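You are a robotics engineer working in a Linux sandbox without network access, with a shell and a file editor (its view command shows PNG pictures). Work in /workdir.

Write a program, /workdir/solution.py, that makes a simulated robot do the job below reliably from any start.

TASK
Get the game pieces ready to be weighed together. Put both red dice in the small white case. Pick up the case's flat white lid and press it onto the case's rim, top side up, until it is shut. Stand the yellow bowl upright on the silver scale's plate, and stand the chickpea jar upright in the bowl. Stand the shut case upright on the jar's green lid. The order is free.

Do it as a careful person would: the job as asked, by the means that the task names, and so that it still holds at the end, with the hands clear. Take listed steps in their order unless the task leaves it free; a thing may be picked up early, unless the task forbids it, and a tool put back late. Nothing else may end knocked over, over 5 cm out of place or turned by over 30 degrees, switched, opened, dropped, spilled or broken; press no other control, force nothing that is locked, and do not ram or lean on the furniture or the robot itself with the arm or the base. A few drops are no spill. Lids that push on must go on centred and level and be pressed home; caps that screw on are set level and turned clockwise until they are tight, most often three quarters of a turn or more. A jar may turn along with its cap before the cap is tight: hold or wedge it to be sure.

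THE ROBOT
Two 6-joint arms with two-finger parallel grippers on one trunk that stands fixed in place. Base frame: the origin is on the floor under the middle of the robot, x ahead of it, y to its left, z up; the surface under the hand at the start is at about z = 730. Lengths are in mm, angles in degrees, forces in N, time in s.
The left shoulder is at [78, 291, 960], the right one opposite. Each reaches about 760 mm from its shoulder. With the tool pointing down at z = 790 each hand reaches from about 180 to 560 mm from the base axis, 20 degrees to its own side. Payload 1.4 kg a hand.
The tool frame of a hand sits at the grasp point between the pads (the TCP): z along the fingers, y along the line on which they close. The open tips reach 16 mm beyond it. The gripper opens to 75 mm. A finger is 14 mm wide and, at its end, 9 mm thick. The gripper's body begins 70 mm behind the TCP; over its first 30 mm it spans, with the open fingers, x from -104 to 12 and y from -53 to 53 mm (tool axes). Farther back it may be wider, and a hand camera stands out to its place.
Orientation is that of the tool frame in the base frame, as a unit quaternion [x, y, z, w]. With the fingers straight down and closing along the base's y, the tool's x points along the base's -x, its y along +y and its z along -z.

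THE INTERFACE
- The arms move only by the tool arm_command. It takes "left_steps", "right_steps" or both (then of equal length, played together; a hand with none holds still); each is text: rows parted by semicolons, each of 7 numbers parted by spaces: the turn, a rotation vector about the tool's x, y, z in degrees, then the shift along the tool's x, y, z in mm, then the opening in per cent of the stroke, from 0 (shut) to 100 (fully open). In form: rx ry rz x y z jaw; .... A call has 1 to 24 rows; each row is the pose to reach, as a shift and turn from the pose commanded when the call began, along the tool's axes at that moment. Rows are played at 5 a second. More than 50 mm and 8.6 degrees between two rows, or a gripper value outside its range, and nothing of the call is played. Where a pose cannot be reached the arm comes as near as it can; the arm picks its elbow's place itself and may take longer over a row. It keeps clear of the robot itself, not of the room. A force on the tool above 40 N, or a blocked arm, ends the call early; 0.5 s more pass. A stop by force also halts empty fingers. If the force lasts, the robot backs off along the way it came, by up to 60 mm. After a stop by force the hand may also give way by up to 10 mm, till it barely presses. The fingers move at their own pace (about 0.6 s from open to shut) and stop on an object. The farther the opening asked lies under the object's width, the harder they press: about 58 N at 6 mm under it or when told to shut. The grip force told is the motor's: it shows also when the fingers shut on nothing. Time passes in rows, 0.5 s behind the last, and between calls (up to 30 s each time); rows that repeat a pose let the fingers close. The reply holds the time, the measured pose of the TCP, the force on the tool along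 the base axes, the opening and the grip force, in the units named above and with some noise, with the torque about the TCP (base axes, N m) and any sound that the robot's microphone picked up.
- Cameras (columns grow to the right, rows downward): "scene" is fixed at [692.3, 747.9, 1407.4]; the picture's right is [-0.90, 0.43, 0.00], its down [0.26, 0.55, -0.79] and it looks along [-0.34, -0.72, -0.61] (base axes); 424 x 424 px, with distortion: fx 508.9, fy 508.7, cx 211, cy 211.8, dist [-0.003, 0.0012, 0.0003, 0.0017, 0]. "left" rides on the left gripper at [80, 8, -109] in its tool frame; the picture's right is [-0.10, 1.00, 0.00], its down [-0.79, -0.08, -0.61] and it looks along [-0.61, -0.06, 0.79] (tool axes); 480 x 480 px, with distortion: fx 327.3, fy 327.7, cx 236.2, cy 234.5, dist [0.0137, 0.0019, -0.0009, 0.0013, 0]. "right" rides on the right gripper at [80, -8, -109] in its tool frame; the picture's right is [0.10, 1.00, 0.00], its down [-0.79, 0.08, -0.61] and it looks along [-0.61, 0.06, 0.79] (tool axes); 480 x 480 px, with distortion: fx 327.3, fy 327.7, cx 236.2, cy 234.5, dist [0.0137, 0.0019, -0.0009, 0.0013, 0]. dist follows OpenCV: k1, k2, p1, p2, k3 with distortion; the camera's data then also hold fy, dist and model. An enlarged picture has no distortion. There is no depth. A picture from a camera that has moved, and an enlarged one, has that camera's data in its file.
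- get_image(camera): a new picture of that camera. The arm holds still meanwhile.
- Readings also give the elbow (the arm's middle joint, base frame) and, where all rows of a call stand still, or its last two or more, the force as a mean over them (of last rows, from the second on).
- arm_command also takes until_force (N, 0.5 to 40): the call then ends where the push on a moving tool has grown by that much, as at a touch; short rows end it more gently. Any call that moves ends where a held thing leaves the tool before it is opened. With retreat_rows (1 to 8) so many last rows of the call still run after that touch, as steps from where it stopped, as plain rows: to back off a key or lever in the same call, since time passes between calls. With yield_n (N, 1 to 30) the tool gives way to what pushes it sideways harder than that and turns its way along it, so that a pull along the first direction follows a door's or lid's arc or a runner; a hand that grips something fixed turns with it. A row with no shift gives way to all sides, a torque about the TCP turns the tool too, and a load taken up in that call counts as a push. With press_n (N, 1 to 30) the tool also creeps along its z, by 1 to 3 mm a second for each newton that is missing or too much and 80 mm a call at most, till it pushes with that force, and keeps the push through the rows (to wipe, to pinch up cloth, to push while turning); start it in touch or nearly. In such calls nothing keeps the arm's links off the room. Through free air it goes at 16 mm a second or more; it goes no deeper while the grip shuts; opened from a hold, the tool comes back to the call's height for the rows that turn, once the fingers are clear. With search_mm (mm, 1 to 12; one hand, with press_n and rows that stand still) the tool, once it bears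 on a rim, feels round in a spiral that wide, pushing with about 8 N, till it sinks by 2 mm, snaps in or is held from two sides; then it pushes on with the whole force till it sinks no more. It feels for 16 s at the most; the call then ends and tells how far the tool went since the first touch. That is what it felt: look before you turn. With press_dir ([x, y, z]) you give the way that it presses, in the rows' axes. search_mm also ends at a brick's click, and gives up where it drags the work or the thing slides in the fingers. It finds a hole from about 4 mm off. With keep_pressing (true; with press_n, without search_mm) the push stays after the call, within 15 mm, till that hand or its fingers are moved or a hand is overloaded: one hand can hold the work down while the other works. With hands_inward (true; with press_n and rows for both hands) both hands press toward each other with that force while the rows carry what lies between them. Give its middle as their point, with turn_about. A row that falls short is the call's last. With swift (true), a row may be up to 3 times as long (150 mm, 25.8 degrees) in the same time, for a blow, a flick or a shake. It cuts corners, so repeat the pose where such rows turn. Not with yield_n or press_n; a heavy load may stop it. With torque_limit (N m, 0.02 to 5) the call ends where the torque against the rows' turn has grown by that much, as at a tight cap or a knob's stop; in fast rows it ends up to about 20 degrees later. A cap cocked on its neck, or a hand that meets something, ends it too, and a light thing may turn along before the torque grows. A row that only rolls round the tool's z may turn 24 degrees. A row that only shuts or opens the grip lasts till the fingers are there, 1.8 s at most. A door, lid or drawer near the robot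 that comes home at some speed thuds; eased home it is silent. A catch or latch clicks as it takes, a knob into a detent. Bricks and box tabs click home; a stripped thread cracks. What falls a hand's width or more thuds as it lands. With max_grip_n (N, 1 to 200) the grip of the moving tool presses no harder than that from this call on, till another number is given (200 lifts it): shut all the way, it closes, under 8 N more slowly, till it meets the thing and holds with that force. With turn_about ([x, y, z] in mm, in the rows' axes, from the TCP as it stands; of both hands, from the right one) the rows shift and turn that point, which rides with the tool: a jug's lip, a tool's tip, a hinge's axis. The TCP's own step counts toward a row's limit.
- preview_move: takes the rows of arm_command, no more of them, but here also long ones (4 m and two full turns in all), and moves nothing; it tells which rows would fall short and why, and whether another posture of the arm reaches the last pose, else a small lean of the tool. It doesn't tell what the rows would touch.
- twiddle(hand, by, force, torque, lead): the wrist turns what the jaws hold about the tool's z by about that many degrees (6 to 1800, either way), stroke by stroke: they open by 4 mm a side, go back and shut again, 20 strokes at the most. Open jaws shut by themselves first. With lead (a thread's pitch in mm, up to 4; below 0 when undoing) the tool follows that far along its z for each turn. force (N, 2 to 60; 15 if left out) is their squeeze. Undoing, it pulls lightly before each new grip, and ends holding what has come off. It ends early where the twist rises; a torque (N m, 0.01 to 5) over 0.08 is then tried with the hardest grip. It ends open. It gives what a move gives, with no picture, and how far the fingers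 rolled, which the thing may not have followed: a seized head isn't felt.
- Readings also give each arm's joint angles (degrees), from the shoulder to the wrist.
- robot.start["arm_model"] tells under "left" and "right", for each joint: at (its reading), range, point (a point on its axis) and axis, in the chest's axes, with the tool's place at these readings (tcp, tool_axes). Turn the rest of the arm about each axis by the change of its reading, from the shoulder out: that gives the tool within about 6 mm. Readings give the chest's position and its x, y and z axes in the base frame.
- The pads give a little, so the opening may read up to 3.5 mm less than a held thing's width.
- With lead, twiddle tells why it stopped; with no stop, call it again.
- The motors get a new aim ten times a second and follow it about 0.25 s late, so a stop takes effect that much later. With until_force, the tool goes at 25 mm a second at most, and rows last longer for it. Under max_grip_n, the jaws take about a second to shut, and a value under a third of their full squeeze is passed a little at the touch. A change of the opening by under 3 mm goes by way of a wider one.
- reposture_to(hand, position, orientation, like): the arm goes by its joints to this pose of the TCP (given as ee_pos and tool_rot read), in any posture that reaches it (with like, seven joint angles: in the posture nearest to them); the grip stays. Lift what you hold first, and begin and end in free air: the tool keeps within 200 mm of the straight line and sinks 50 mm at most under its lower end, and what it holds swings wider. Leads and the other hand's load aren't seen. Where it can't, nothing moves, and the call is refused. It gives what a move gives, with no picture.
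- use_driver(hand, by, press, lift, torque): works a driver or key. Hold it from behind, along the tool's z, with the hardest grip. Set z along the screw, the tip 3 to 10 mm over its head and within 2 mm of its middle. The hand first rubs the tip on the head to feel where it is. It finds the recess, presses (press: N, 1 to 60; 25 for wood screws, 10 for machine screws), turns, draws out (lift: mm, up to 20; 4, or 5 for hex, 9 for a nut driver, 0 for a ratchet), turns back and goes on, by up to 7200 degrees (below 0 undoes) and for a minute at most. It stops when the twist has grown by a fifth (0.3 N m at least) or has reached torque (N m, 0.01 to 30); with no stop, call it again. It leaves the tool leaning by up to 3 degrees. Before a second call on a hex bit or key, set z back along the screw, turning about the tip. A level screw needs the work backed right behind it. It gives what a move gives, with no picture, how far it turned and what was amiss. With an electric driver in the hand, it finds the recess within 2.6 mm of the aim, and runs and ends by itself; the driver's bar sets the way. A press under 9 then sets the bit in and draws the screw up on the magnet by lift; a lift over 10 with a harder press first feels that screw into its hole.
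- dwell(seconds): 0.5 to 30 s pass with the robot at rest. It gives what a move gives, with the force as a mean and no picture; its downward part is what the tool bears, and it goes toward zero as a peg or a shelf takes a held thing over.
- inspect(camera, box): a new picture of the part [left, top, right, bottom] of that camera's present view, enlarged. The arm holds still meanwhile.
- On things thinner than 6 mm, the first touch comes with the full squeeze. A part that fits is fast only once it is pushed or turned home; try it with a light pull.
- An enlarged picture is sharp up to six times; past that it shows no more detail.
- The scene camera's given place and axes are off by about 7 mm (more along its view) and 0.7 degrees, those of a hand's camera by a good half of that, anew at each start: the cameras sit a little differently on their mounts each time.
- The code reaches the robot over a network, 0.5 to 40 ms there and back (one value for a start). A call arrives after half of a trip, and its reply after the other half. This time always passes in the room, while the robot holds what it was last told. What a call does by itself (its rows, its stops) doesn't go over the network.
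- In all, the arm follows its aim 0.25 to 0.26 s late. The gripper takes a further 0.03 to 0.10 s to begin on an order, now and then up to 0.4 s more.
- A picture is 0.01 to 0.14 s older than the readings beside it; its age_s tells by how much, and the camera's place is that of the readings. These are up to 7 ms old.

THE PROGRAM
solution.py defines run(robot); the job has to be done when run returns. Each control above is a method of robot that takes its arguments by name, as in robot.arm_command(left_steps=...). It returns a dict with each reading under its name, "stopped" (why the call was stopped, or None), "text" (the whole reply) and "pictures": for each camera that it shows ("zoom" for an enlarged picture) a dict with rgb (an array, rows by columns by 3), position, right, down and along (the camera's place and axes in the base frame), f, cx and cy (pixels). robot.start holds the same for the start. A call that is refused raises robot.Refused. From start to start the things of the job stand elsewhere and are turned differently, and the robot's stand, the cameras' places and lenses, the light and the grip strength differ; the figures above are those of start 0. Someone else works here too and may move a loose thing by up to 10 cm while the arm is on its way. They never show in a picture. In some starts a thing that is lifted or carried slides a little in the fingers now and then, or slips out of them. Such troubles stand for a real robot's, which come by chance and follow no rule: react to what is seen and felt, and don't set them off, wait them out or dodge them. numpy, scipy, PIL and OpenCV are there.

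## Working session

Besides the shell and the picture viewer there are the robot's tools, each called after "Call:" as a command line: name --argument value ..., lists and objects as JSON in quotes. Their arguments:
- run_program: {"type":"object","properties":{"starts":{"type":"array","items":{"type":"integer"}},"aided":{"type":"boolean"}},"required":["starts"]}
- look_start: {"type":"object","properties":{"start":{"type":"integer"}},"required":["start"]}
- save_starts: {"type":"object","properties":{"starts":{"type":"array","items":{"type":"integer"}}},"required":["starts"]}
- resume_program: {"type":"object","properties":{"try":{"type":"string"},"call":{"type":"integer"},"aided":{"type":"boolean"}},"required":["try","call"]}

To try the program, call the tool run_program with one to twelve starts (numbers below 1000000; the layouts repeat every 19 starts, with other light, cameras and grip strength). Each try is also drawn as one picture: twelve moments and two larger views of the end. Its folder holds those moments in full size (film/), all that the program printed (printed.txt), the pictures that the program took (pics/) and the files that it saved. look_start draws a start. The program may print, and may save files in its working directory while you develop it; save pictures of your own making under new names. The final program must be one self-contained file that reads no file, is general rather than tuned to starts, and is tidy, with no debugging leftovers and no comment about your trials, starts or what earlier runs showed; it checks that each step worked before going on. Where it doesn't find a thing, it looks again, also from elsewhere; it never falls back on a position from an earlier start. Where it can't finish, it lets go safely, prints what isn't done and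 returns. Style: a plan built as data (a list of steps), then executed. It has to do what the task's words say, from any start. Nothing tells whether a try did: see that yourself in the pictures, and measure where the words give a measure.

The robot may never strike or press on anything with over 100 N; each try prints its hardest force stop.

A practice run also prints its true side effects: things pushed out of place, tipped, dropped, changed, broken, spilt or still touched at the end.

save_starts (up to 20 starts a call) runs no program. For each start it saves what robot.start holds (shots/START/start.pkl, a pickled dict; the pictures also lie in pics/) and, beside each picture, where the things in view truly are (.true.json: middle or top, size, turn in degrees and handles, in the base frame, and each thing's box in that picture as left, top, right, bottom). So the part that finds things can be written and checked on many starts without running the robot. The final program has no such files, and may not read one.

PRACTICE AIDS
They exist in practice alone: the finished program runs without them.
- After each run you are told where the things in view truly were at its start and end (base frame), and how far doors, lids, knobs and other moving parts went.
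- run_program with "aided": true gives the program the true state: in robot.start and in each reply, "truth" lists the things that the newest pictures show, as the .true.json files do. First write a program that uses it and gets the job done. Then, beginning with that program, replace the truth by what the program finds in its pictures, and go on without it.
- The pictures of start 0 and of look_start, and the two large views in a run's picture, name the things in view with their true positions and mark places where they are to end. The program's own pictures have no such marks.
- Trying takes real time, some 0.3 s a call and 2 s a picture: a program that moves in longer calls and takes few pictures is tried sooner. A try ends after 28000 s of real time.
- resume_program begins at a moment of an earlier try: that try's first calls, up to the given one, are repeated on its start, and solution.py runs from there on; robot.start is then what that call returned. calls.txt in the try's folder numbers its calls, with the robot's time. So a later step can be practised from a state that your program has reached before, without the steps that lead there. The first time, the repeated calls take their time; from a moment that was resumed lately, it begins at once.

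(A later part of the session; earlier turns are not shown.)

```bash
cd /workdir; for f in build dbg rec lib over show t_plan t_cand; do echo "#### $f"; cat dev/$f.py; done; ls runs; ls shots/0
```

```text
#### build
import glob,sys,re
# usage: build.py [extra.py]  -> dev build with logging; build.py final -> plain
src='\n\n'.join(open(f).read().strip('\n')+'\n' for f in sorted(glob.glob('/workdir/src/*.py')))
if sys.argv[1:]==['final']:
    src=re.sub(r'(?m)^ *debug[(.].*\n','',src)
else:
    src+='\n\n'+open('/workdir/dev/rec.py').read()+open('/workdir/dev/dbg.py').read()+'\nnp.set_printoptions(precision=1,suppress=True,linewidth=170)\n'
    for f in sys.argv[1:]: src+='\n'+open(f).read()
    src+='\n_run=run\ndef run(robot):\n    R=Rec(robot);init=Belief.__init__;debug.robot=R\n    def hook(self,*a): init(self,*a);R.belief=self\n    Belief.__init__=hook\n    _run(R)\n'
open('/workdir/solution.py','w').write(src)
#### dbg
class Debug:
    robot=None;notes=[];last=(None,0,-1);quiet=False;lines=None
    def __call__(s,*a):
        if s.quiet:return
        if s.lines is None:s.lines=open('debug.txt','w')
        print(*a,file=s.lines,flush=True)
    def note(s,name,v):
        if v is not None:
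            f,sh,st=s.last;s.notes.append(f"{name}{'+' if v else '-'}{f.quality if f else 0:.2f}/{sh:.1f}/{st:.0f}")
    def flush(s,p):
        s(f"   #{s.robot.count-1 if s.robot else 0} {p.camera[0]}",' '.join(s.notes));s.notes=[]
    def heard(s,r):
        if r.get('heard'):s('  HEARD',r['heard'])
    def truth(s,*names):
        R=s.robot
        if R is None or 'truth' not in R.start:return
        B=R.belief;key={'die':'dice','lid':'small case lid','case':'small case','jar':'chickpea jar','bowl':'bowl','scale':'kitchen scale'}
        tr=R._r.get_image(camera='scene')['truth'];out=[]
        for n in names:
            for t in tr:
                if t['name']==key[n.split()[0]]:
                    e=''
                    if n in B.known():
                        f=B.pose(n);h={'jar':54,'case':35.3,'lid':5}.get(n,B.things[n].shape.height/2);e=apply(f,UP*h)-t['centre']
                        if norm(e)>40 and 'die' in n:continue
                        e=f"err {e.round(1)}"
                    out.append(f"{n} {[int(v) for v in t['centre']]} yaw {t['yaw']:.0f} tilt {t['tilt']} {e}")
        s('   TRUTH',' | '.join(out))
debug=Debug()
_print=print
def print(*a,**k):
    _print(*a,**k)
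    if not k:debug(*a)
#### rec
import pickle, cv2, numpy as np
class Rec:
    """Development wrapper that logs every call."""
    def __init__(s,robot):
        s._r=robot; s.start=robot.start; s.Refused=robot.Refused; s.f=open('log.pkl','wb'); s.note=None; s.count=0
        s._dump('start',{},robot.start)
    def _dump(s,name,k,r):
        r=dict(r); r['pictures']={c:{**p,'rgb':cv2.imencode('.png',p['rgb'])[1]} for c,p in r.get('pictures',{}).items()}
        B=getattr(s,'belief',None)
        if B is not None and r['pictures']:
            r['belief']=dict(state=B.state,spread=B.spread.astype('f8'),joints=B.joints,readings=B.readings,openings=B.openings,payloads=B.payloads,things={n:(t.kind,t.frame,t.holder) for n,t in B.things.items()})
        pickle.dump((name,k,r,s.note),s.f); s.f.flush()
    def __getattr__(s,name):
        if name=='belief':return None
        def call(**k):
            r=getattr(s._r,name)(**k); s.count+=bool(r['pictures']); s._dump(name,k,r); return r
        return call
def load(path):
    out=[]
    with open(path+'/log.pkl','rb') as f:
        while True:
            try: out.append(pickle.load(f))
            except (EOFError,pickle.UnpicklingError): return out
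def pic(p):
    return {**p,'rgb':cv2.imdecode(p['rgb'],1)}
#### lib
import glob,sys,os
sys.path.insert(0,'/workdir/dev')
for f in sorted(glob.glob('/workdir/src/*.py')): exec(compile(open(f).read(),f,'exec'))
exec(open('/workdir/dev/dbg.py').read().split('_print=')[0]);debug.quiet=True
from rec import load,pic
import pickle
np.set_printoptions(precision=2,suppress=True,linewidth=170)
NAMES={'small case':'case','small case lid':'lid','bowl':'bowl','chickpea jar lid':'jar','dice':'die','kitchen scale pan':'scale'}
ALL={'bowl':'bowl','jar':'jar','scale':'scale','die 1':'die','die 2':'die','case':'case','lid':'lid'}
def truth_poses(truth):
    out={}
    for t in truth:
        if t['name'] in NAMES:
            n=NAMES[t['name']];p=np.array(t.get('centre',t.get('top')),float);R=turn([0,0,t['yaw']]);p[2]=730
            if n=='scale':p=p-R@[0,17.5,0]
            if n=='die':n='die 2' if 'die 1' in out else 'die 1'
            out[n]=pose(R,p)
    return out
def decoded(r): return {**r,'pictures':{c:pic(p) for c,p in r['pictures'].items()}}
def overlay(B,P,names=None):
    im=P.rgb[:,:,::-1].copy()
    for n in names or [n for n,t in B.things.items() if t.frame is not None]:
        sh=open_fingers(B.openings[n]) if n in SIDES else B.things[n].shape
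        fr=inverse(B.camera(P.camera)[0])@B.pose(n)
        for t in traces_of(P,sh,fr,B.screens(P.camera,n),60)[0]:
            for u in t.pixels: cv2.circle(im,(int(u[0]*16),int(u[1]*16)),10,(255,0,255),-1,cv2.LINE_AA,4)
    return im
def montage(ims,cols=4,size=400,path='/workdir/pics/m.png'):
    ims=[cv2.resize(i,(size,size),interpolation=cv2.INTER_AREA) for i in ims]
    while len(ims)%cols: ims.append(ims[0]*0)
    cv2.imwrite(path,np.vstack([np.hstack(ims[i:i+cols]) for i in range(0,len(ims),cols)]))

def pictures_of(run):
    L=load('/workdir/runs/'+run);st=decoded(L[0][2]);return st,[(n,k,r) for n,k,r,_ in L[1:] if r['pictures']]
def restore(st,entry):
    n,k,r=entry;b=r['belief'];B=Belief(st,{n:t[0] for n,t in b['things'].items()})
    for key in ('state','spread'):setattr(B,key,b[key].copy())
    for key in ('joints','readings','openings','payloads'):setattr(B,key,dict(b[key]))
    for n,(kind,frame,holder) in b['things'].items():B.things[n].frame=frame;B.things[n].holder=holder
    return B,Picture(k['camera'],pic(list(r['pictures'].values())[0]))
def closeup(B,P,name,size=480,fit=None):
    sh=open_fingers(B.openings[name]) if name in SIDES else B.things[name].shape
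    fr=inverse(B.camera(P.camera)[0])@B.pose(name) if fit is None else fit
    c=apply(fr,UP*sh.height/2);u=P.project(c);r=1.25*np.hypot(sh.radius,sh.height/2)*P.focus[0]/c[2];k=size/2/r
    im=cv2.warpAffine(P.rgb[:,:,::-1],np.array([[k,0,size/2-k*u[0]],[0,k,size/2-k*u[1]]]),(size,size),flags=cv2.INTER_CUBIC)
    for t in traces_of(P,sh,fr,B.screens(P.camera,name),50)[0]:
        for v in (t.pixels-u)*k+size/2: cv2.circle(im,(int(v[0]*16),int(v[1]*16)),16,(255,0,255),-1,cv2.LINE_AA,4)
    return im
#### over
from lib import *
# over.py run 'list of (index,name)' : closeups after sighting
st,P=pictures_of(sys.argv[1])
if len(sys.argv)<3:print(' '.join(f"{j}{n[0]}{k['camera'][0]}" for j,(n,k,r) in enumerate(P)));sys.exit()
ims=[]
for j,name in eval(sys.argv[2]):
    B,p=restore(st,P[j]);debug.last=None,0,-1;B.loosen(name,HELD_DRIFT*2 if B.things[name].holder else STANDING);ok=B.sight(p,name)
    print(j,name,ok,debug.last[0] and (round(debug.last[0].quality,2),debug.last[0].count),debug.last[1:]);im=closeup(B,p,name);cv2.putText(im,f'{j} {name}',(5,25),0,.8,(0,0,255),2);ims.append(im)
montage(ims,3,480)
#### show
from lib import *
# show.py run [indices of pictures | 'list'] : montage of raw pictures
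L=load('/workdir/runs/'+sys.argv[1]);P=[(i,n,k,r) for i,(n,k,r,_) in enumerate(L) if i and r['pictures']]
if len(sys.argv)<3:print([(j,i,n[0],k.get('camera')) for j,(i,n,k,r) in enumerate(P)]);sys.exit()
ims=[]
for j in eval(sys.argv[2]):
    im=pic(list(P[j][3]['pictures'].values())[0])['rgb'][:,:,::-1].copy();cv2.putText(im,str(j),(5,25),0,.8,(0,0,255),2);ims.append(im)
montage(ims,int(sys.argv[3]) if len(sys.argv)>3 else 3,480)
#### t_plan
from lib import *
import time,json,types
for s in eval(sys.argv[1]):
    st=pickle.load(open(f'/workdir/shots/{s}/start.pkl','rb'));J=Job(types.SimpleNamespace(start=st));B=J.belief;t0=time.time();tr=[]
    for f in glob.glob(f'/workdir/shots/{s}/pics/*.true.json'):
        x=json.load(open(f));tr+=[t for t in (x['things'] if isinstance(x,dict) else x) if not any(t['name']==u['name'] and t.get('centre')==u.get('centre') for u in tr)]
    for n,f in truth_poses(tr).items():B.put(n,f,STANDING);J.ground.append(f[:2,3])
    out=[]
    def go(n,seat):
        c=J.choose(n,B.pose(n),seat)
        if not c:
            for k,rest in enumerate(itertools.islice(J.rests(n),24)):
                c=J.choose(n,J.goals(rest)[0],seat);f=c and J.choose(n,B.pose(n),rest)
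                if f:out.append(f'RELAY{k}{f[0].side[0]}{rest.frames[0][:2,3]}');B.put(n,J.goals(rest)[0],STANDING);break
            else:out.append(n+' FAIL');return
        a,g=c;p=a.polar(B.pose(n)@g.frame);h=[h for _,k,h in J.placings(a,inverse(g.frame),seat) if a.reaches(h,10)][0];q=a.polar(h)
        out.append(f"{n}:{a.side[0]} p{60+p[5]:.0f} {p[0]:.0f}/{p[3]:.0f}>{q[0]:.0f}/{q[3]:.0f} e{a.chain.solve(h,True)[2]:.0f}")
    for d in ('die 1','die 2'):go(d,Seat('case',turned_seats(UP*67,90),45));B.forget(d)
    go('lid',Seat('case',turned_seats(UP*65,180),50));B.forget('lid');B.things['case'].kind='shut case'
    def so(job,n,sup,place,rise,lee):go(n,Seat(sup,turned_seats(place,10),rise));B.put(n,B.pose(sup)@upright(place,0),STANDING)
    stand_on=so
    stand_bowl(J,'bowl','scale');stand_jar(J,'jar','bowl');stand_case(J,'case','jar')
    print(s,' | '.join(out),round(time.time()-t0),flush=True)
#### t_cand
from lib import *
import time,json
for s in eval(sys.argv[1]):
    st=pickle.load(open(f'/workdir/shots/{s}/start.pkl','rb'));B=Belief(st,ALL);out=[];t0=time.time()
    for cam in ('scene','left','right'):
        P=Picture(cam,st['pictures'][cam]);f=glob.glob(f'/workdir/shots/{s}/pics/*{cam}.true.json')[0];tr=json.load(open(f));tr=tr['things'] if isinstance(tr,dict) else tr
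        T=truth_poses(tr);C=B.camera(cam)[0];res=[]
        for n in ('bowl','jar','scale','case','lid'):
            c=candidates(P,SHAPES[n],C,TABLE,B.screens(cam,n))
            if n in T:
                vis=traces_of(P,SHAPES[n],inverse(C)@T[n],B.screens(cam,n))[1]
                hit=[i for i,f in enumerate(c) if norm((f-T[n])[:3,3])<55 and (not SHAPES[n].period or abs(wrapped(heading(f[:3,0])-heading(T[n][:3,0]),SHAPES[n].period))<20)]
                res.append(f"{n}:{hit[0] if hit else 'X'}/{len(c)}({vis:.1f})")
            else:res.append(f'{n}:-/{len(c)}')
        out.append(cam[0]+' '+' '.join(res))
    print(s,' | '.join(out),round(time.time()-t0),flush=True)
002_start0
003_start0
004_start0
004_start2
005_start0
005_start1
005_start2
005_start3
005_start4
005_start5
005_start6
005_start7
005_start8
005_start9
006_start0
007_start0
008_start0
009_start0
010_start0
pics
start.pkl
```

```bash
cd /workdir; sed -i 's/^    stand_on=so$/    import lib;lib.stand_on=so/' dev/t_plan.py; cd dev; (timeout 500 python3 t_plan.py 'range(0,10)' > /tmp/p1.txt 2>&1 &) ; timeout 500 python3 t_plan.py 'range(10,19)' > /tmp/p2.txt 2>&1; sleep 5; cat /tmp/p1.txt /tmp/p2.txt; cd ..; python3 dev/build.py
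```

```text
0 die 1:r p90 367/24>436/-27 e65 | die 2:l p90 364/7>456/-33 e55 | lid:l p90 482/69>456/-33 e55 | bowl:r p75 443/-1>587/-37 e21 | jar:l p29 567/7>684/2 e58 | case:r p42 434/64>623/4 e55 3
1 die 1:r p90 441/27>364/-32 e94 | die 2:r p82 503/-5>363/-32 e103 | lid:r p90 467/50>364/-32 e94 | bowl:r p60 463/-15>613/-25 e47 | jar:l p35 349/4>660/4 e60 | case:r p35 358/-32>641/5 e62 3
2 die 1:r p90 365/-51>357/-26 e96 | die 2:r p90 415/-38>357/-26 e96 | lid:l p90 453/-9>442/-20 e61 | bowl:r p90 396/-4>500/27 e44 | jar:r p60 588/1>528/-2 e74 | case:r p60 353/-26>528/-2 e62 2
3 die 1 FAIL | die 2:l p82 484/-16>460/-14 e67 | lid:l p82 499/-26>460/-14 e68 | bowl:r p60 449/-8>626/-23 e34 | jar:l p29 694/3>688/4 e55 | case:r p35 416/-9>651/2 e57 11
4 die 1:r p90 347/50>450/40 e60 | die 2:l p82 393/-24>481/29 e57 | lid:l p82 471/-19>481/29 e57 | bowl:r p75 395/-1>574/24 e24 | jar:l p29 595/7>679/-1 e61 | case:r p42 445/40>599/5 e68 3
5 die 1:r p82 375/14>457/-14 e68 | die 2:r p82 365/23>457/-14 e68 | lid:r p90 479/51>458/-14 e50 | bowl:r p60 531/-25>619/-31 e45 | jar:l p35 458/-5>665/3 e57 | case:r p35 451/-14>651/5 e56 3
6 die 1:l p90 406/31>393/-16 e82 | die 2:l p90 444/-31>393/-16 e82 | lid:l p90 467/-12>393/-16 e83 | bowl:r p90 308/3>524/-32 e19 | jar:r p42 657/-1>555/3 e93 | case:r p50 496/-9>556/-2 e71 2
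7 die 1:l p90 446/-35>435/-21 e64 | die 2 FAIL | lid:l p90 424/-13>435/-21 e65 | bowl:r p90 331/-12>504/33 e48 | jar:l p42 603/-0>638/3 e57 | case:r p60 387/-24>538/4 e57 9
8 die 1:r p90 192/-35>340/-15 e100 | die 2:r p74 303/56>337/-15 e120 | lid:r p90 445/-3>340/-15 e101 | bowl:r p90 316/-2>457/8 e56 | jar:r p50 621/7>465/1 e110 | case:r p70 337/-15>468/-4 e68 1
9 die 1:r p90 345/34>417/-34 e75 | die 2:r p90 485/35>417/-34 e75 | lid:r p82 497/-2>416/-34 e86 | bowl:r p90 262/-17>492/22 e44 | jar:r p42 659/-7>513/3 e106 | case:r p60 413/-34>515/3 e68 1
10 die 1:r p90 397/-13>370/6 e90 | die 2:r p90 280/10>370/6 e90 | lid:r p90 454/45>370/6 e91 | bowl:r p75 563/-28>582/-34 e27 | jar:l p42 424/4>614/-2 e70 | case:r p42 363/6>616/1 e59 3
11 die 1 FAIL | die 2:r p90 391/36>337/24 e102 | lid:r p58 524/12>336/-68 e122 | bowl:r p75 355/0>562/28 e44 | jar:r p50 562/-4>592/-1 e65 | case:r p50 332/24>592/4 e53 12
12 die 1:r p90 412/34>351/13 e97 | die 2:l p74 429/0>490/11 e69 | lid:r p82 485/3>350/13 e107 | bowl:r p90 322/-8>498/-25 e44 | jar:l p35 533/-2>669/1 e55 | case:r p60 346/13>524/-2 e64 2
13 die 1:l p66 545/-45>505/-4 e78 | die 2:l p74 459/-30>506/-4 e61 | lid:l p74 527/-32>506/-4 e61 | bowl:l p48 546/-16>661/-32 e42 | jar:l p29 673/4>694/-1 e51 | case:l p29 501/-4>694/-1 e42 4
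14 die 1:r p82 452/-38>474/-5 e60 | die 2:l p74 397/-3>451/-15 e85 | lid:r p58 581/15>471/-5 e102 | bowl:r p60 379/2>620/30 e44 | jar:r p29 696/-7>650/4 e74 | case:r p35 468/-5>651/4 e56 3
15 die 1:l p66 419/3>471/14 e90 | die 2:l p82 482/40>474/14 e60 | lid:l p82 504/-28>474/14 e61 | bowl:r p60 411/3>622/32 e42 | jar:l p29 482/5>687/4 e56 | case:r p35 426/22>655/2 e54 4
16 die 1:r p90 301/-2>336/16 e102 | die 2:r p90 429/29>336/16 e102 | lid:r p74 516/3>334/16 e121 | bowl:r p90 384/-12>514/-38 e45 | jar:r p42 659/-2>550/2 e95 | case:r p50 330/17>551/-3 e73 2
17 die 1:l p82 477/-24>399/-17 e92 | die 2:l p90 369/6>400/-17 e79 | lid:l p90 487/67>400/-17 e80 | bowl:r p60 301/2>607/-27 e53 | jar:l p29 551/-6>688/-4 e55 | case:r p42 445/-16>636/3 e47 4
18 die 1:l p82 402/39>466/-36 e65 | die 2:l p82 489/-34>466/-36 e65 | lid:l p66 553/-27>464/-36 e89 | bowl:r p48 499/11>661/25 e43 | jar:l p18 708/5>738/-1 e40 | case:r p29 457/-26>688/5 e46 3
```

Call:
run_program --starts '[0,2,6]' --aided true

```text
start 0: the program ran to its end; ended at 1444 s after 606 calls; force stops 0; side effects: white case was dropped, not set down; picture: runs/011_start0/film.png
truly, at the start (base frame, mm): dice middle [227.0, 29.0, 738.0], turned -3.0 degrees; small case middle [392.0, -15.0, 765.0], turned 104.0 degrees; dice middle [419.0, 227.0, 738.0], turned 85.0 degrees; bowl middle [511.0, -261.0, 758.0], turned -19.0 degrees; kitchen scale pan top [648.0, -68.0, 748.0], turned -135.0 degrees; chickpea jar middle [631.0, 216.0, 784.0], turned -16.0 degrees; chickpea jar lid middle [631.0, 216.0, 834.0], turned -16.0 degrees; small case lid middle [503.0, 107.0, 735.0], turned -135.0 degrees; kitchen scale tare button middle [536.0, -34.0, 749.0], slid to -0.0 (shut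 0.0, open 2.0); kitchen scale middle [636.0, -56.0, 739.0], turned -135.0 degrees
truly, at the end (base frame, mm): small case middle [305.0, -180.0, 765.0], turned 163.0 degrees; bowl middle [661.0, -66.0, 776.0], turned -31.0 degrees; kitchen scale pan top [648.0, -68.0, 748.0], turned -135.0 degrees; chickpea jar middle [663.0, -70.0, 809.0], turned -42.0 degrees; chickpea jar lid middle [663.0, -69.0, 859.0], turned -42.0 degrees
truly, parts that move: kitchen scale tare button slides from 0 (shut) to 2 (open) mm: -0 at the start, -0 to -0 on the way, -0 at the end
put the first die in the case
put the second die in the case
  trouble: a pose is out of reach
press the lid onto the case
  trouble: can't find the case
  trouble: can't find the case
  trouble: can't find the case
  trouble: can't find the case
  trouble: can't find the case
stand the bowl on the scale
stand the jar in the bowl
not done: press the lid onto the case; stand the case on the jar

start 2: the program ran to its end; ended at 209 s after 182 calls; force stops 0; side effects: none; picture: runs/011_start2/film.png
truly, at the start (base frame, mm): dice middle [378.0, -119.0, 738.0], turned 159.0 degrees; small case middle [324.0, -57.0, 765.0], turned 17.0 degrees; dice middle [279.0, 55.0, 738.0], turned 111.0 degrees; bowl middle [453.0, -367.0, 758.0], turned 41.0 degrees; kitchen scale pan top [572.0, -145.0, 748.0], turned -135.0 degrees; chickpea jar middle [462.0, 138.0, 784.0], turned 108.0 degrees; chickpea jar lid middle [462.0, 138.0, 834.0], turned 108.0 degrees; small case lid middle [426.0, 30.0, 735.0], turned -135.0 degrees; kitchen scale tare button middle [460.0, -110.0, 749.0], slid to -0.0 (shut 0.0, open 2.0); kitchen scale middle [559.0, -132.0, 739.0], turned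 -135.0 degrees
truly, at the end (base frame, mm): dice middle [323.0, -58.0, 758.0], turned -161.0 degrees; small case middle [325.0, -60.0, 765.0], turned 18.0 degrees; dice middle [327.0, -58.0, 742.0], turned 156.0 degrees; bowl middle [584.0, -141.0, 776.0], turned 94.0 degrees; kitchen scale pan top [572.0, -145.0, 748.0], turned -135.0 degrees; chickpea jar middle [587.0, -139.0, 809.0], turned 87.0 degrees; chickpea jar lid middle [587.0, -139.0, 859.0], turned 87.0 degrees
truly, parts that move: kitchen scale tare button slides from 0 (shut) to 2 (open) mm: -0 at the start, -0 to -0 on the way, -0 at the end
put the first die in the case
put the second die in the case
press the lid onto the case
  trouble: a pose is out of reach
  trouble: a pose is out of reach
  trouble: a pose is out of reach
  trouble: there is no free way
  trouble: there is no free way
  trouble: there is no free way
stand the bowl on the scale
stand the jar in the bowl
not done: press the lid onto the case; stand the case on the jar

start 6: the program ran to its end; ended at 212 s after 179 calls; force stops 0; side effects: none; picture: runs/011_start6/film.png
truly, at the start (base frame, mm): dice middle [190.0, -87.0, 738.0], turned -41.0 degrees; small case middle [389.0, 81.0, 765.0], turned -140.0 degrees; dice middle [399.0, 11.0, 738.0], turned 19.0 degrees; bowl middle [372.0, -329.0, 758.0], turned 151.0 degrees; kitchen scale pan top [598.0, -132.0, 748.0], turned -135.0 degrees; chickpea jar middle [547.0, 154.0, 784.0], turned 177.0 degrees; chickpea jar lid middle [547.0, 154.0, 834.0], turned 177.0 degrees; small case lid middle [452.0, 43.0, 735.0], turned -135.0 degrees; kitchen scale tare button middle [485.0, -97.0, 749.0], slid to -0.0 (shut 0.0, open 2.0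); kitchen scale middle [585.0, -119.0, 739.0], turned -135.0 degrees
truly, at the end (base frame, mm): dice middle [190.0, -87.0, 738.0], turned -41.0 degrees; small case middle [389.0, 81.0, 765.0], turned -140.0 degrees; dice middle [391.0, 81.0, 742.0], turned 40.0 degrees; bowl middle [600.0, -132.0, 776.0], turned 153.0 degrees; chickpea jar middle [603.0, -130.0, 809.0], turned 152.0 degrees; chickpea jar lid middle [603.0, -130.0, 859.0], turned 152.0 degrees
truly, parts that move: kitchen scale tare button slides from 0 (shut) to 2 (open) mm: -0 at the start, -0 to -0 on the way, -0 at the end
put the first die in the case
  trouble: a pose is out of reach
  trouble: a pose is out of reach
  trouble: a pose is out of reach
  trouble: a pose is out of reach
  trouble: a pose is out of reach
put the second die in the case
stand the bowl on the scale
stand the jar in the bowl
not done: put the first die in the case; press the lid onto the case; stand the case on the jar
```

```bash
cd /workdir; cut -c1-200 runs/011_start0/debug.txt | head -150
```

```text
   #0 s 
   #1 s search bowl+0.82/1.0/1
found bowl scene [ 514.4 -256.9  730. ]
   #2 s search jar+0.78/1.0/1
found jar scene [633.4 215.6 730. ]
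   #3 s search scale+0.82/1.0/10 search scale-0.43/0.8/-1
found scale scene [635.6 -61.1 730. ]
   #4 s search case+0.95/1.0/7
found case scene [392.9 -18.5 730. ]
   #5 s search lid+0.92/1.0/1
found lid scene [503.1 103.5 730. ]
   #6 s search die 1+0.90/1.0/5 search die 1+0.89/1.0/13 search die 1-0.23/1.0/-1 search die 1+0.90/1.0/8
found die 1 scene [418.9 222.3 730. ]
   #7 s search die 2+0.97/1.0/5 search die 2+1.00/1.0/12 search die 2-0.38/1.0/-1 search die 2+0.95/1.0/8
found die 2 scene [225.6  21.4 730. ]
put the first die in the case
pick die 1 left [365.1 -12.4 751.    7.2   0.   30.    0. ]
   #8 l lid+0.79/0.5/3 die 1+0.77/1.0/10
   #9 l lid+0.78/0.4/2 die 1+0.78/1.0/3
  at grasp [ 0.1 -0.7 -3.4 -0.2 -0.   0.1] [-2.7  0.8  5.9]
   TRUTH die 1 [419, 227, 738] yaw 85 tilt 0 err [ 3.7 -0.5  0. ]
  width 14.5
   #10 l lid+0.79/0.8/3
   TRUTH die 1 [420, 229, 771] yaw 83 tilt 2 err [ 2.  -1.9  0.6]
   #11 l scale+0.85/0.6/3 case+0.88/0.9/17 die 1+0.71/0.4/0
   #12 s case+0.84/0.9/3 die 1+0.62/0.4/1
   #13 l scale+0.75/0.5/2 case+0.88/0.8/8 die 1+0.81/0.4/0
   TRUTH case [392, -15, 765] yaw 104 tilt 0 err [ 2.6 -2.5  0.3] | die 1 [394, -14, 821] yaw 14 tilt 3 err [ 0.9 -4.3  1.5]
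   lower 8 [ 0.2  0.9 -0.8 -0.   0.2  0. ] [ 1.5 -1.3  4.4]
   #14 l scale+0.78/0.5/1 case+0.91/1.0/8
   TRUTH die [227, 29, 738] yaw -3 tilt 0  | die [390, -19, 742] yaw 18 tilt 0  | case [390, -14, 765] yaw 104 tilt 0 err [ 3.8 -3.7  0.3]
put the second die in the case
pick die 2 right [363.6  62.7 751.   26.5  -0.   30.   -0. ]
   #16 r die 2+0.71/1.0/4
   #17 r die 2+0.81/1.0/4
  trouble: a pose is out of reach
pick die 2 right [365.7  63.  751.   25.6   0.   30.    0. ]
   #18 r die 2+0.96/1.0/5
   #19 r die 2+0.94/1.0/2
  at grasp [-1.7 -2.9 -3.8 -0.4  0.3  0. ] [0.4 1.3 4.7]
   TRUTH die 2 [227, 29, 738] yaw -3 tilt 0 err [-1.4  0.5 -0. ]
  width 14.6
   #20 r die 2+0.96/0.5/1
   TRUTH die 2 [227, 27, 772] yaw -1 tilt 1 err [-2.4  1.8  0.4]
   #21 r scale+0.79/0.3/2 lid+0.95/0.4/2 case+0.52/0.9/4 die 2+0.81/0.4/0
   #22 s case+0.65/0.9/4 die 2+0.62/0.5/4
   #23 r lid+0.90/0.5/2 case+0.59/0.8/2 die 2+0.93/0.5/1
   TRUTH case [390, -14, 765] yaw 104 tilt 0 err [2.  0.3 0.3] | die 2 [389, -13, 821] yaw -77 tilt 2 err [ 3.4 -0.   0.8]
   lower 6 [-0.7  1.3  0.4  0.  -0.1  0.1] [-3.2 -1.7  0.3]
   #24 r scale+0.83/0.3/1 lid+0.90/0.6/1 case-0.21/1.0/-1 (again)-0.25/1.0/-1
   #25 r case-0.18/1.0/-1 (again)-0.25/1.0/-1
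   #27 r search die 2-0.33/1.0/-1 search die 2-0.37/1.0/-1 search die 2-0.26/1.0/-1 search die 2-0.18/1.0/-1
   TRUTH die [394, -14, 808] yaw -71 tilt 1  | die [388, -20, 792] yaw 18 tilt 1  | case [390, -14, 815] yaw 105 tilt 1 
press the lid onto the case
   #28 r scale+0.82/0.3/1 lid+0.92/0.6/1
   #29 s scale+0.87/1.0/5 bowl+0.93/0.9/2 jar+0.96/1.0/3 lid+0.72/1.0/3
   #30 s search case-0.28/0.8/-1
   #31 s search case-0.26/1.0/-1
   #32 s search case-0.26/0.8/-1
   #33 s search case-0.26/1.0/-1
   #34 l 
   #35 s scale+0.87/1.0/3 bowl+0.92/1.0/2 jar+0.94/1.0/2 lid+0.72/1.0/2
   #36 s search case-0.33/1.0/-1
   #37 s search case-0.30/1.0/-1
   #38 s search case-0.32/1.0/-1
   #39 s search case-0.31/1.0/-1
   #40 l scale+0.76/0.9/11 bowl+0.75/0.3/1 jar+0.79/0.5/2 lid+0.79/1.0/2
   #41 l jar+0.86/1.0/1 lid+0.85/0.9/1
   #42 l search case-0.43/0.6/-1
   #43 l search case-0.35/1.0/-1
   #44 l search case-0.44/0.6/-1
   #45 l search case-0.32/1.0/-1
   #46 l scale+0.73/0.9/5 lid+0.87/1.0/2
   #47 l search case-0.38/1.0/-1
   #48 l search case-0.40/1.0/-1
   #49 l search case-0.38/1.0/-1
   #50 l search case-0.39/1.0/-1
   #51 l 
   #52 l search case-0.40/1.0/-1
   #53 l search case-0.42/0.7/-1
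   #54 l search case-0.25/0.9/-1
   #55 l search case-0.42/1.0/-1
   #56 l search case-0.38/0.7/-1
   #57 l search case-0.29/0.9/-1
   #58 l scale+0.68/0.3/2 jar+0.92/0.8/2 lid+0.90/1.0/2
   #59 l search case-0.41/0.5/-1
   #60 l search case-0.38/1.0/-1
   #61 l search case-0.46/0.5/-1
   #62 l search case-0.37/1.0/-1
   #63 l scale+0.78/0.9/4 bowl+0.86/0.8/1 jar+0.99/0.9/1 lid+0.98/1.0/0
   #64 l search case-0.25/1.0/-1
   #65 l search case-0.26/1.0/-1
   #66 r scale+0.59/0.9/4 bowl+0.60/1.0/2 jar+0.74/1.0/1 lid+0.79/1.0/3
   #67 r search case-0.33/0.9/-1
   #68 r search case-0.33/0.9/-1
   #69 r bowl+0.77/0.9/1
   #70 r search case-0.33/1.0/-1
   #71 r search case-0.36/1.0/-1
   #72 r scale+0.73/0.8/8 bowl+0.63/0.3/3
   #73 r search case-0.32/0.5/-1
   #74 r search case-0.33/0.5/-1
   #75 r 
   #76 r search case-0.34/0.5/-1
   #77 r search case-0.30/1.0/-1
   #78 r search case-0.33/0.5/-1
   #79 r search case-0.39/1.0/-1
   #80 r scale+0.91/0.5/6 bowl+0.80/1.0/6
   #81 r search case-0.32/0.4/-1
   #82 r search case-0.30/0.4/-1
   #83 r scale-0.44/1.0/-1 (again)-0.44/1.0/-1 lid+0.68/1.0/0
  trouble: can't find the case
   #84 r bowl+0.96/0.6/4
   #85 r search case-0.34/0.5/-1
   #86 r search case-0.40/0.6/-1
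   #87 r search case-0.45/1.0/-1
   #88 r search case-0.43/0.5/-1
   #89 r search case-0.39/0.6/-1
   #90 r search case-0.46/1.0/-1
   #91 s scale+0.91/1.0/5 bowl+0.95/1.0/2 jar+0.94/1.0/2 lid+0.71/1.0/1
   #92 s search case-0.31/1.0/-1
   #93 s search case-0.25/1.0/-1
   #94 s search case-0.29/1.0/-1
   #95 s search case-0.26/1.0/-1
   #96 l 
   #97 s scale+0.90/1.0/2 bowl+0.95/1.0/2 jar+0.94/1.0/2 lid+0.72/1.0/1
   #98 s search case-0.32/1.0/-1
   #99 s search case-0.30/1.0/-1
   #100 l scale+0.77/0.9/5 bowl+0.79/0.3/2 jar+0.76/0.4/1 lid+0.80/1.0/3
   #101 l jar+0.80/1.0/1 lid+0.84/0.9/1
   #102 l search case-0.34/1.0/-1
   #103 l search case-0.36/1.0/-1
   #104 l scale+0.73/0.9/3 lid+0.87/1.0/3
   #105 l search case-0.42/1.0/-1
   #106 l search case-0.43/1.0/-1
   #107 l search case-0.36/1.0/-1
   #108 l search case-0.40/1.0/-1
   #109 l 
   #110 l search case-0.43/0.8/-1
   #111 l search case+0.52/0.8/11
   #112 l scale+0.79/0.3/2 jar+0.89/0.8/1 lid+0.89/1.0/2
   #113 l search case-0.42/0.5/-1
   #114 l search case-0.34/1.0/-1
   #115 l search case-0.45/0.5/-1
   #116 l search case-0.38/1.0/-1
   #117 l scale+0.78/0.9/3 bowl+0.86/0.8/1 jar+1.00/0.9/2 lid+0.97/1.0/0
   #118 l search case-0.22/1.0/-1
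   #119 l search case-0.24/1.0/-1
   #120 r scale+0.56/0.9/1 bowl+0.58/1.0/1 jar+0.75/1.0/2 lid+0.79/1.0/3
   #121 r bowl+0.80/0.9/1
   #122 r search case-0.34/1.0/-1
```

View /workdir/runs/011_start0/film.png

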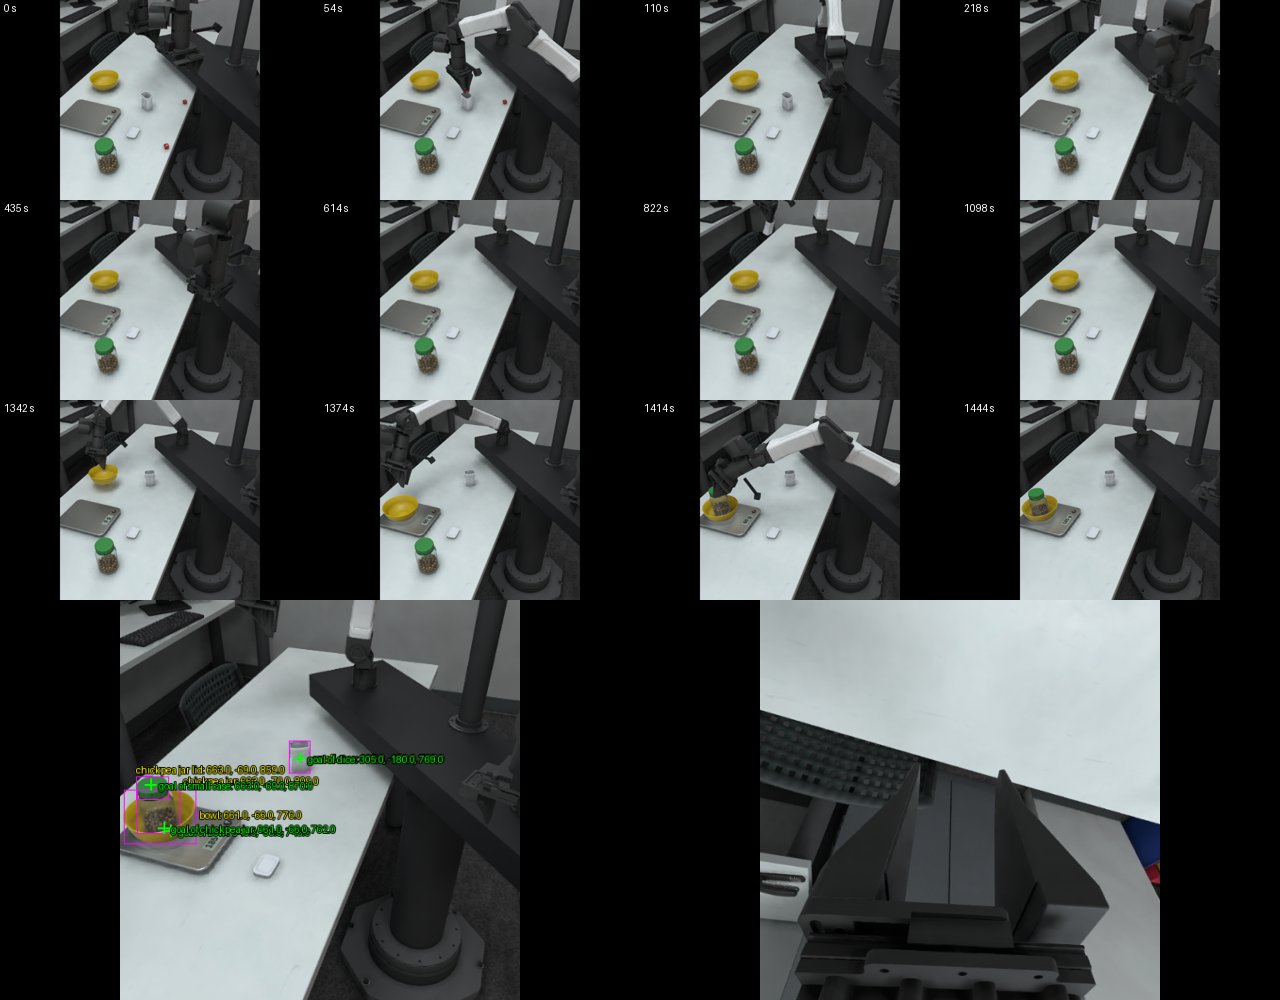

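```bash
cd /workdir/dev; python3 show.py 011_start0 '[13,14,22,23,24,29]'; cut -c1-200 ../runs/011_start0/debug.txt | grep -v "search case" | tail -45; cut -c1-200 ../runs/011_start2/debug.txt
```

```text
   #328 r 
   #331 r scale+0.90/0.4/5 bowl+1.00/0.9/4
   #334 r scale+0.68/1.0/3 lid+0.82/1.0/1
  trouble: can't find the case
stand the bowl on the scale
pick bowl right [431.5  -3.7 779.7 -11.4  16.9  14.9   2.2]
   #335 r bowl+0.92/0.7/5
   #336 r bowl+0.91/0.8/3
  at grasp [-0.8 -0.3  0.8 -0.2 -0.1 -0.1] [-1.3  0.8  0.5]
   TRUTH bowl [511, -261, 758] yaw -19 tilt 0 err [ 1.1 -4.5 -0. ]
  width 2.9
   #337 r bowl+0.98/0.6/1
   TRUTH bowl [511, -263, 789] yaw -19 tilt 0 err [-0.8 -3.7  2.3]
   #338 r scale+0.92/0.8/4 bowl+0.82/0.6/1
   #339 s scale+0.60/1.0/4 bowl+0.84/0.9/18
   #340 r bowl+0.90/0.6/3
   TRUTH scale [636, -56, 739] yaw -135 tilt 0 err [ 1.8 -2.5  0. ] | bowl [648, -70, 794] yaw -31 tilt 0 err [ 2.4 -1.  -1.2]
   lower 8 [-0.4  0.   1.8 -0.1  0.1  0.1] [4.7 0.7 0.5]
   bear 18 [-6.4 -2.9  3.9 -1.1  1.7 -0. ] [-6.2 -1.8  3.5] []
   TRUTH bowl [656, -66, 777] yaw -30 tilt 2 err [ 1.2 -1.7 -3.3]
   TRUTH bowl [659, -65, 776] yaw -31 tilt 0 err [ 0.6 -1.   0. ]
   #341 r bowl+0.98/0.6/0
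   #342 s scale+0.58/1.0/1 bowl+0.93/1.0/7
  stands [-11.9   3.9   0.1] 0.5306200337233411
stand the jar in the bowl
pick jar left [569.8  -8.4 837.1   5.4  -0.  -31.    0. ]
   #343 l jar+0.85/0.8/12
   #344 l jar+0.92/0.8/2
  at grasp [-0.7  0.9  0.6 -0.2 -0.   0.2] [2.  0.3 0.2]
   TRUTH jar [631, 216, 784] yaw -16 tilt 0 err [2.  0.6 0. ]
  width 56.4
   #345 l jar+0.85/0.7/3
   TRUTH jar [631, 215, 816] yaw -17 tilt 1 err [2.7 0.  4.1]
   #346 l bowl+1.00/0.3/1 jar+0.86/0.6/0
   #347 s bowl+0.88/0.8/4 jar+0.63/0.5/7
   #348 l bowl+1.00/0.3/6 jar+0.85/0.7/2
   TRUTH bowl [659, -65, 776] yaw -31 tilt 0 err [1.4 1.1 1.5] | jar [658, -66, 823] yaw -42 tilt 1 err [1.9 3.1 4.9]
   lower 12 [-0.8  0.7 -1.7  0.4  0.5 -0.1] [-6.   2.8  0.7]
   bear 18 [-2.2  3.4 -1.3  0.8  1.2  0.1] [-3.6  2.7  3.1] []
   TRUTH jar [663, -69, 809] yaw -42 tilt 1 err [0.8 1.5 3.1]
   TRUTH jar [663, -70, 809] yaw -42 tilt 1 err [2.7 0.1 1.5]
   #349 l bowl+0.94/0.3/1 jar+0.87/0.8/1
   #350 s bowl+0.83/0.8/8 jar+0.66/1.0/4
  stands [ 5.1 -3.2  1.1] 1.3428040873310507
not done: press the lid onto the case; stand the case on the jar
   #0 s 
   #1 s search bowl+0.86/1.0/1
found bowl scene [ 452.6 -368.6  730. ]
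   #2 s search jar+0.80/1.0/7
found jar scene [458.8 134.1 730. ]
   #3 s search scale+0.91/1.0/9 search scale-0.43/1.0/-1
found scale scene [ 549.9 -139.6  730. ]
   #4 s search case+0.92/1.0/2
found case scene [316.5 -64.2 730. ]
   #5 s search die 1+0.89/1.0/9 search die 1+0.78/1.0/5 search die 1+0.68/1.0/10 search die 1-0.27/1.0/-1
found die 1 scene [267.9  48.5 730. ]
   #6 s search die 2+0.89/1.0/9 search die 2-0.30/1.0/-1 search die 2+0.88/1.0/11 search die 2+0.89/1.0/5
found die 2 scene [ 367.4 -126.8  730. ]
   #7 l scale+0.73/0.4/1 jar+0.75/0.8/16 case+0.71/1.0/6 die 1-0.44/1.0/-1 (again)-0.48/1.0/-1 die 2-0.18/1.0/-1 (again)-0.32/1.0/-1
   #8 l search lid+0.77/1.0/0
found lid left [423.2  22.3 730. ]
put the first die in the case
pick die 1 right [406.5  58.6 751.  -37.4  -0.   30.   -0. ]
   #9 r die 1+0.69/1.0/9
   #10 r die 1+0.67/1.0/6
  at grasp [-1.2 -1.  -7.1  0.2  0.2 -0. ] [-0.5 -0.4  6.6]
   TRUTH die 1 [279, 55, 738] yaw 111 tilt 0 err [ 1.1 -6.9 -0. ]
  width 14.5
   #11 r lid+0.77/0.4/2 die 1+0.96/0.4/1
   TRUTH die 1 [278, 52, 769] yaw 108 tilt 1 err [ 2.4 -5.5  0.1]
   #12 r scale+0.82/0.5/2 lid+0.89/0.3/12 case+0.74/0.9/5 die 1+0.92/0.4/0 die 2-0.47/1.0/-1 (again)-0.47/1.0/-1
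   #13 s case+0.63/0.7/2
   #14 r scale+0.78/0.5/3 case+0.65/0.8/5 die 1+1.00/0.4/0 die 2-0.45/1.0/-1 (again)-0.45/1.0/-1
   TRUTH case [324, -57, 765] yaw 17 tilt 0 err [-1.2 -4.1  0.3] | die 1 [318, -58, 829] yaw 108 tilt 3 err [ 4.7 -3.4 -7. ]
   lower 7 [-0.1  0.3  2.2  0.1 -0.1 -0. ] [-0.3 -0.5  1.5]
   #15 r scale+0.76/0.5/1 case+0.74/0.9/5 die 2-0.46/1.0/-1 (again)-0.43/1.0/-1
   TRUTH die [378, -119, 738] yaw 159 tilt 0  | die [325, -55, 742] yaw 52 tilt 90  | case [324, -57, 765] yaw 17 tilt 0 err [-1.4 -4.1  0.3]
put the second die in the case
pick die 2 right [359.1  29.5 751.  -48.7  -0.   30.   -0. ]
   #17 r scale+0.57/0.4/8 lid+0.76/0.6/7 case+0.91/0.7/4 die 2-0.45/1.0/-1 (again)-0.48/1.0/-1
   #18 r die 2+0.96/1.0/3
   #19 r case+0.80/0.5/2 die 2-0.37/1.0/-1 (again)-0.44/1.0/-1
   #20 r die 2+0.89/1.0/2
  at grasp [-0.7  0.4  0.1  0.1 -0.1  0.4] [-0.1 -0.4  1.6]
   TRUTH die 2 [378, -119, 738] yaw 159 tilt 0 err [-1.5 -4.7 -0. ]
  width 14.6
   #21 r case+0.82/0.6/1
   TRUTH die 2 [376, -120, 771] yaw 159 tilt 0 err [-1.3 -4.8 -0.8]
   #22 r scale+0.79/0.5/4 lid+0.89/0.4/2 case+0.84/0.9/4
   #23 s case+0.54/0.6/3
   #24 r scale+0.79/0.5/4 case+0.56/0.8/2 die 2+0.55/0.4/3
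   TRUTH case [324, -57, 765] yaw 17 tilt 0 err [-1.  -3.7  0.3] | die 2 [323, -55, 823] yaw -163 tilt 1 err [ 0.5 -5.2 -0.3]
   lower 6 [ 0.3 -0.3 -2.9 -0.   0.1  0. ] [-0.3 -0.9  4.3]
   #25 r scale+0.76/0.4/1 case+0.73/0.9/11
   TRUTH die [323, -58, 758] yaw -161 tilt 0  | die [327, -58, 742] yaw 156 tilt 90  | case [325, -60, 765] yaw 18 tilt 0 err [-1.6 -1.2  0.3]
press the lid onto the case
pick lid left [453.8 -37.  747.5  -8.5   0.   30.    0. ]
  trouble: a pose is out of reach
  trouble: a pose is out of reach
pick lid left [453.8 -37.  747.5  -8.5   0.   30.    0. ]
  trouble: a pose is out of reach
pick lid left [453.8 -37.  747.5  -8.5   0.   30.    0. ]
  trouble: there is no free way
pick lid left [453.8 -37.  747.5  -8.5   0.   30.    0. ]
  trouble: there is no free way
pick lid left [453.8 -37.  747.5  -8.5   0.   30.    0. ]
  trouble: there is no free way
stand the bowl on the scale
pick bowl right [377.3  -1.1 780.6  12.6 -16.6  29.8  -4.5]
   #27 r bowl+0.63/0.8/2
   #28 r bowl+0.69/0.8/1
  at grasp [0.2 0.3 0.2 0.2 0.2 0.1] [-3.1 -0.4  1.2]
   TRUTH bowl [453, -367, 758] yaw 41 tilt 0 err [-0.7 -4.4 -0. ]
  width 3.4
   #29 r bowl+0.87/0.5/1
   TRUTH bowl [453, -366, 790] yaw 42 tilt 2 err [ 0.3 -3.6  0.8]
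   #30 r scale+0.77/0.9/3 bowl+0.83/0.5/2 lid+0.97/0.6/4
   #31 s scale+0.90/0.5/3 bowl+0.90/0.7/1
   #32 r scale+0.88/0.9/2 bowl+0.79/0.5/1 lid+0.88/0.6/2
   TRUTH scale [559, -132, 739] yaw -135 tilt 0 err [-2.6 -4.  -0. ] | bowl [571, -144, 794] yaw 93 tilt 1 err [-2.  -4.2 -1.5]
   lower 6 [-0.2 -0.2  1.  -0.  -0.2 -0.2] [-1.8 -2.3  0.8]
   bear 24 [-6.5 -1.9  2.6  0.   1.   0. ] [-6.8 -3.1  4.9] []
   TRUTH bowl [577, -143, 777] yaw 93 tilt 2 err [-1.3 -3.5 -2.3]
   TRUTH bowl [577, -143, 776] yaw 94 tilt 0 err [-1.8 -4.1 -0. ]
   #33 r scale+0.71/0.9/1 bowl+0.95/0.9/0 lid+0.86/1.0/3
   #34 s scale+0.89/1.0/5 bowl+0.97/1.0/3
  stands [-4.4  4.2 -1.6] 0.7768034460704828
stand the jar in the bowl
pick jar right [582.4  47.5 840.4  -4.8  -0.  -10.    0. ]
   #35 r jar+0.89/0.9/4
   #36 r jar+0.78/0.9/3
  at grasp [ 0.  -0.7 -0.7  0.   0.1  0.1] [ 0.3  1.7 -0.2]
   TRUTH jar [462, 138, 784] yaw 108 tilt 0 err [-3.  -3.3  0. ]
  width 56.4
   #37 r jar+0.75/0.8/5
   TRUTH jar [460, 136, 813] yaw 108 tilt 1 err [-2.5 -1.5  3.6]
   #38 r bowl+0.98/0.7/1 jar+0.59/0.8/1
   #39 s bowl+0.95/0.8/2 jar+0.74/0.8/1
   #40 r bowl+1.00/0.4/1 jar+0.60/0.8/1
   TRUTH bowl [577, -143, 776] yaw 94 tilt 0 err [-1.5 -3.9 -1.6] | jar [577, -144, 824] yaw 87 tilt 1 err [-1.1 -3.   0.6]
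   lower 8 [-2.  -0.7 -2.  -0.2  0.4 -0.1] [-4.2 -1.4  2. ]
   bear 24 [-8.1 -4.6 -1.5 -0.7  1.7 -0.1] [-5.9 -1.5  4.3] []
   TRUTH jar [587, -139, 809] yaw 87 tilt 1 err [-1.8 -2.5  0.7]
   TRUTH jar [587, -139, 809] yaw 87 tilt 0 err [-0.8 -2.7 -1.6]
   #41 r bowl+0.95/0.4/5 jar+0.72/0.9/3
   #42 s bowl-0.14/0.9/-1 (again)+0.93/0.9/2 jar+0.55/1.0/2
  stands [-0.9  2.7 -1.2] 1.085429297669279
not done: press the lid onto the case; stand the case on the jar
```

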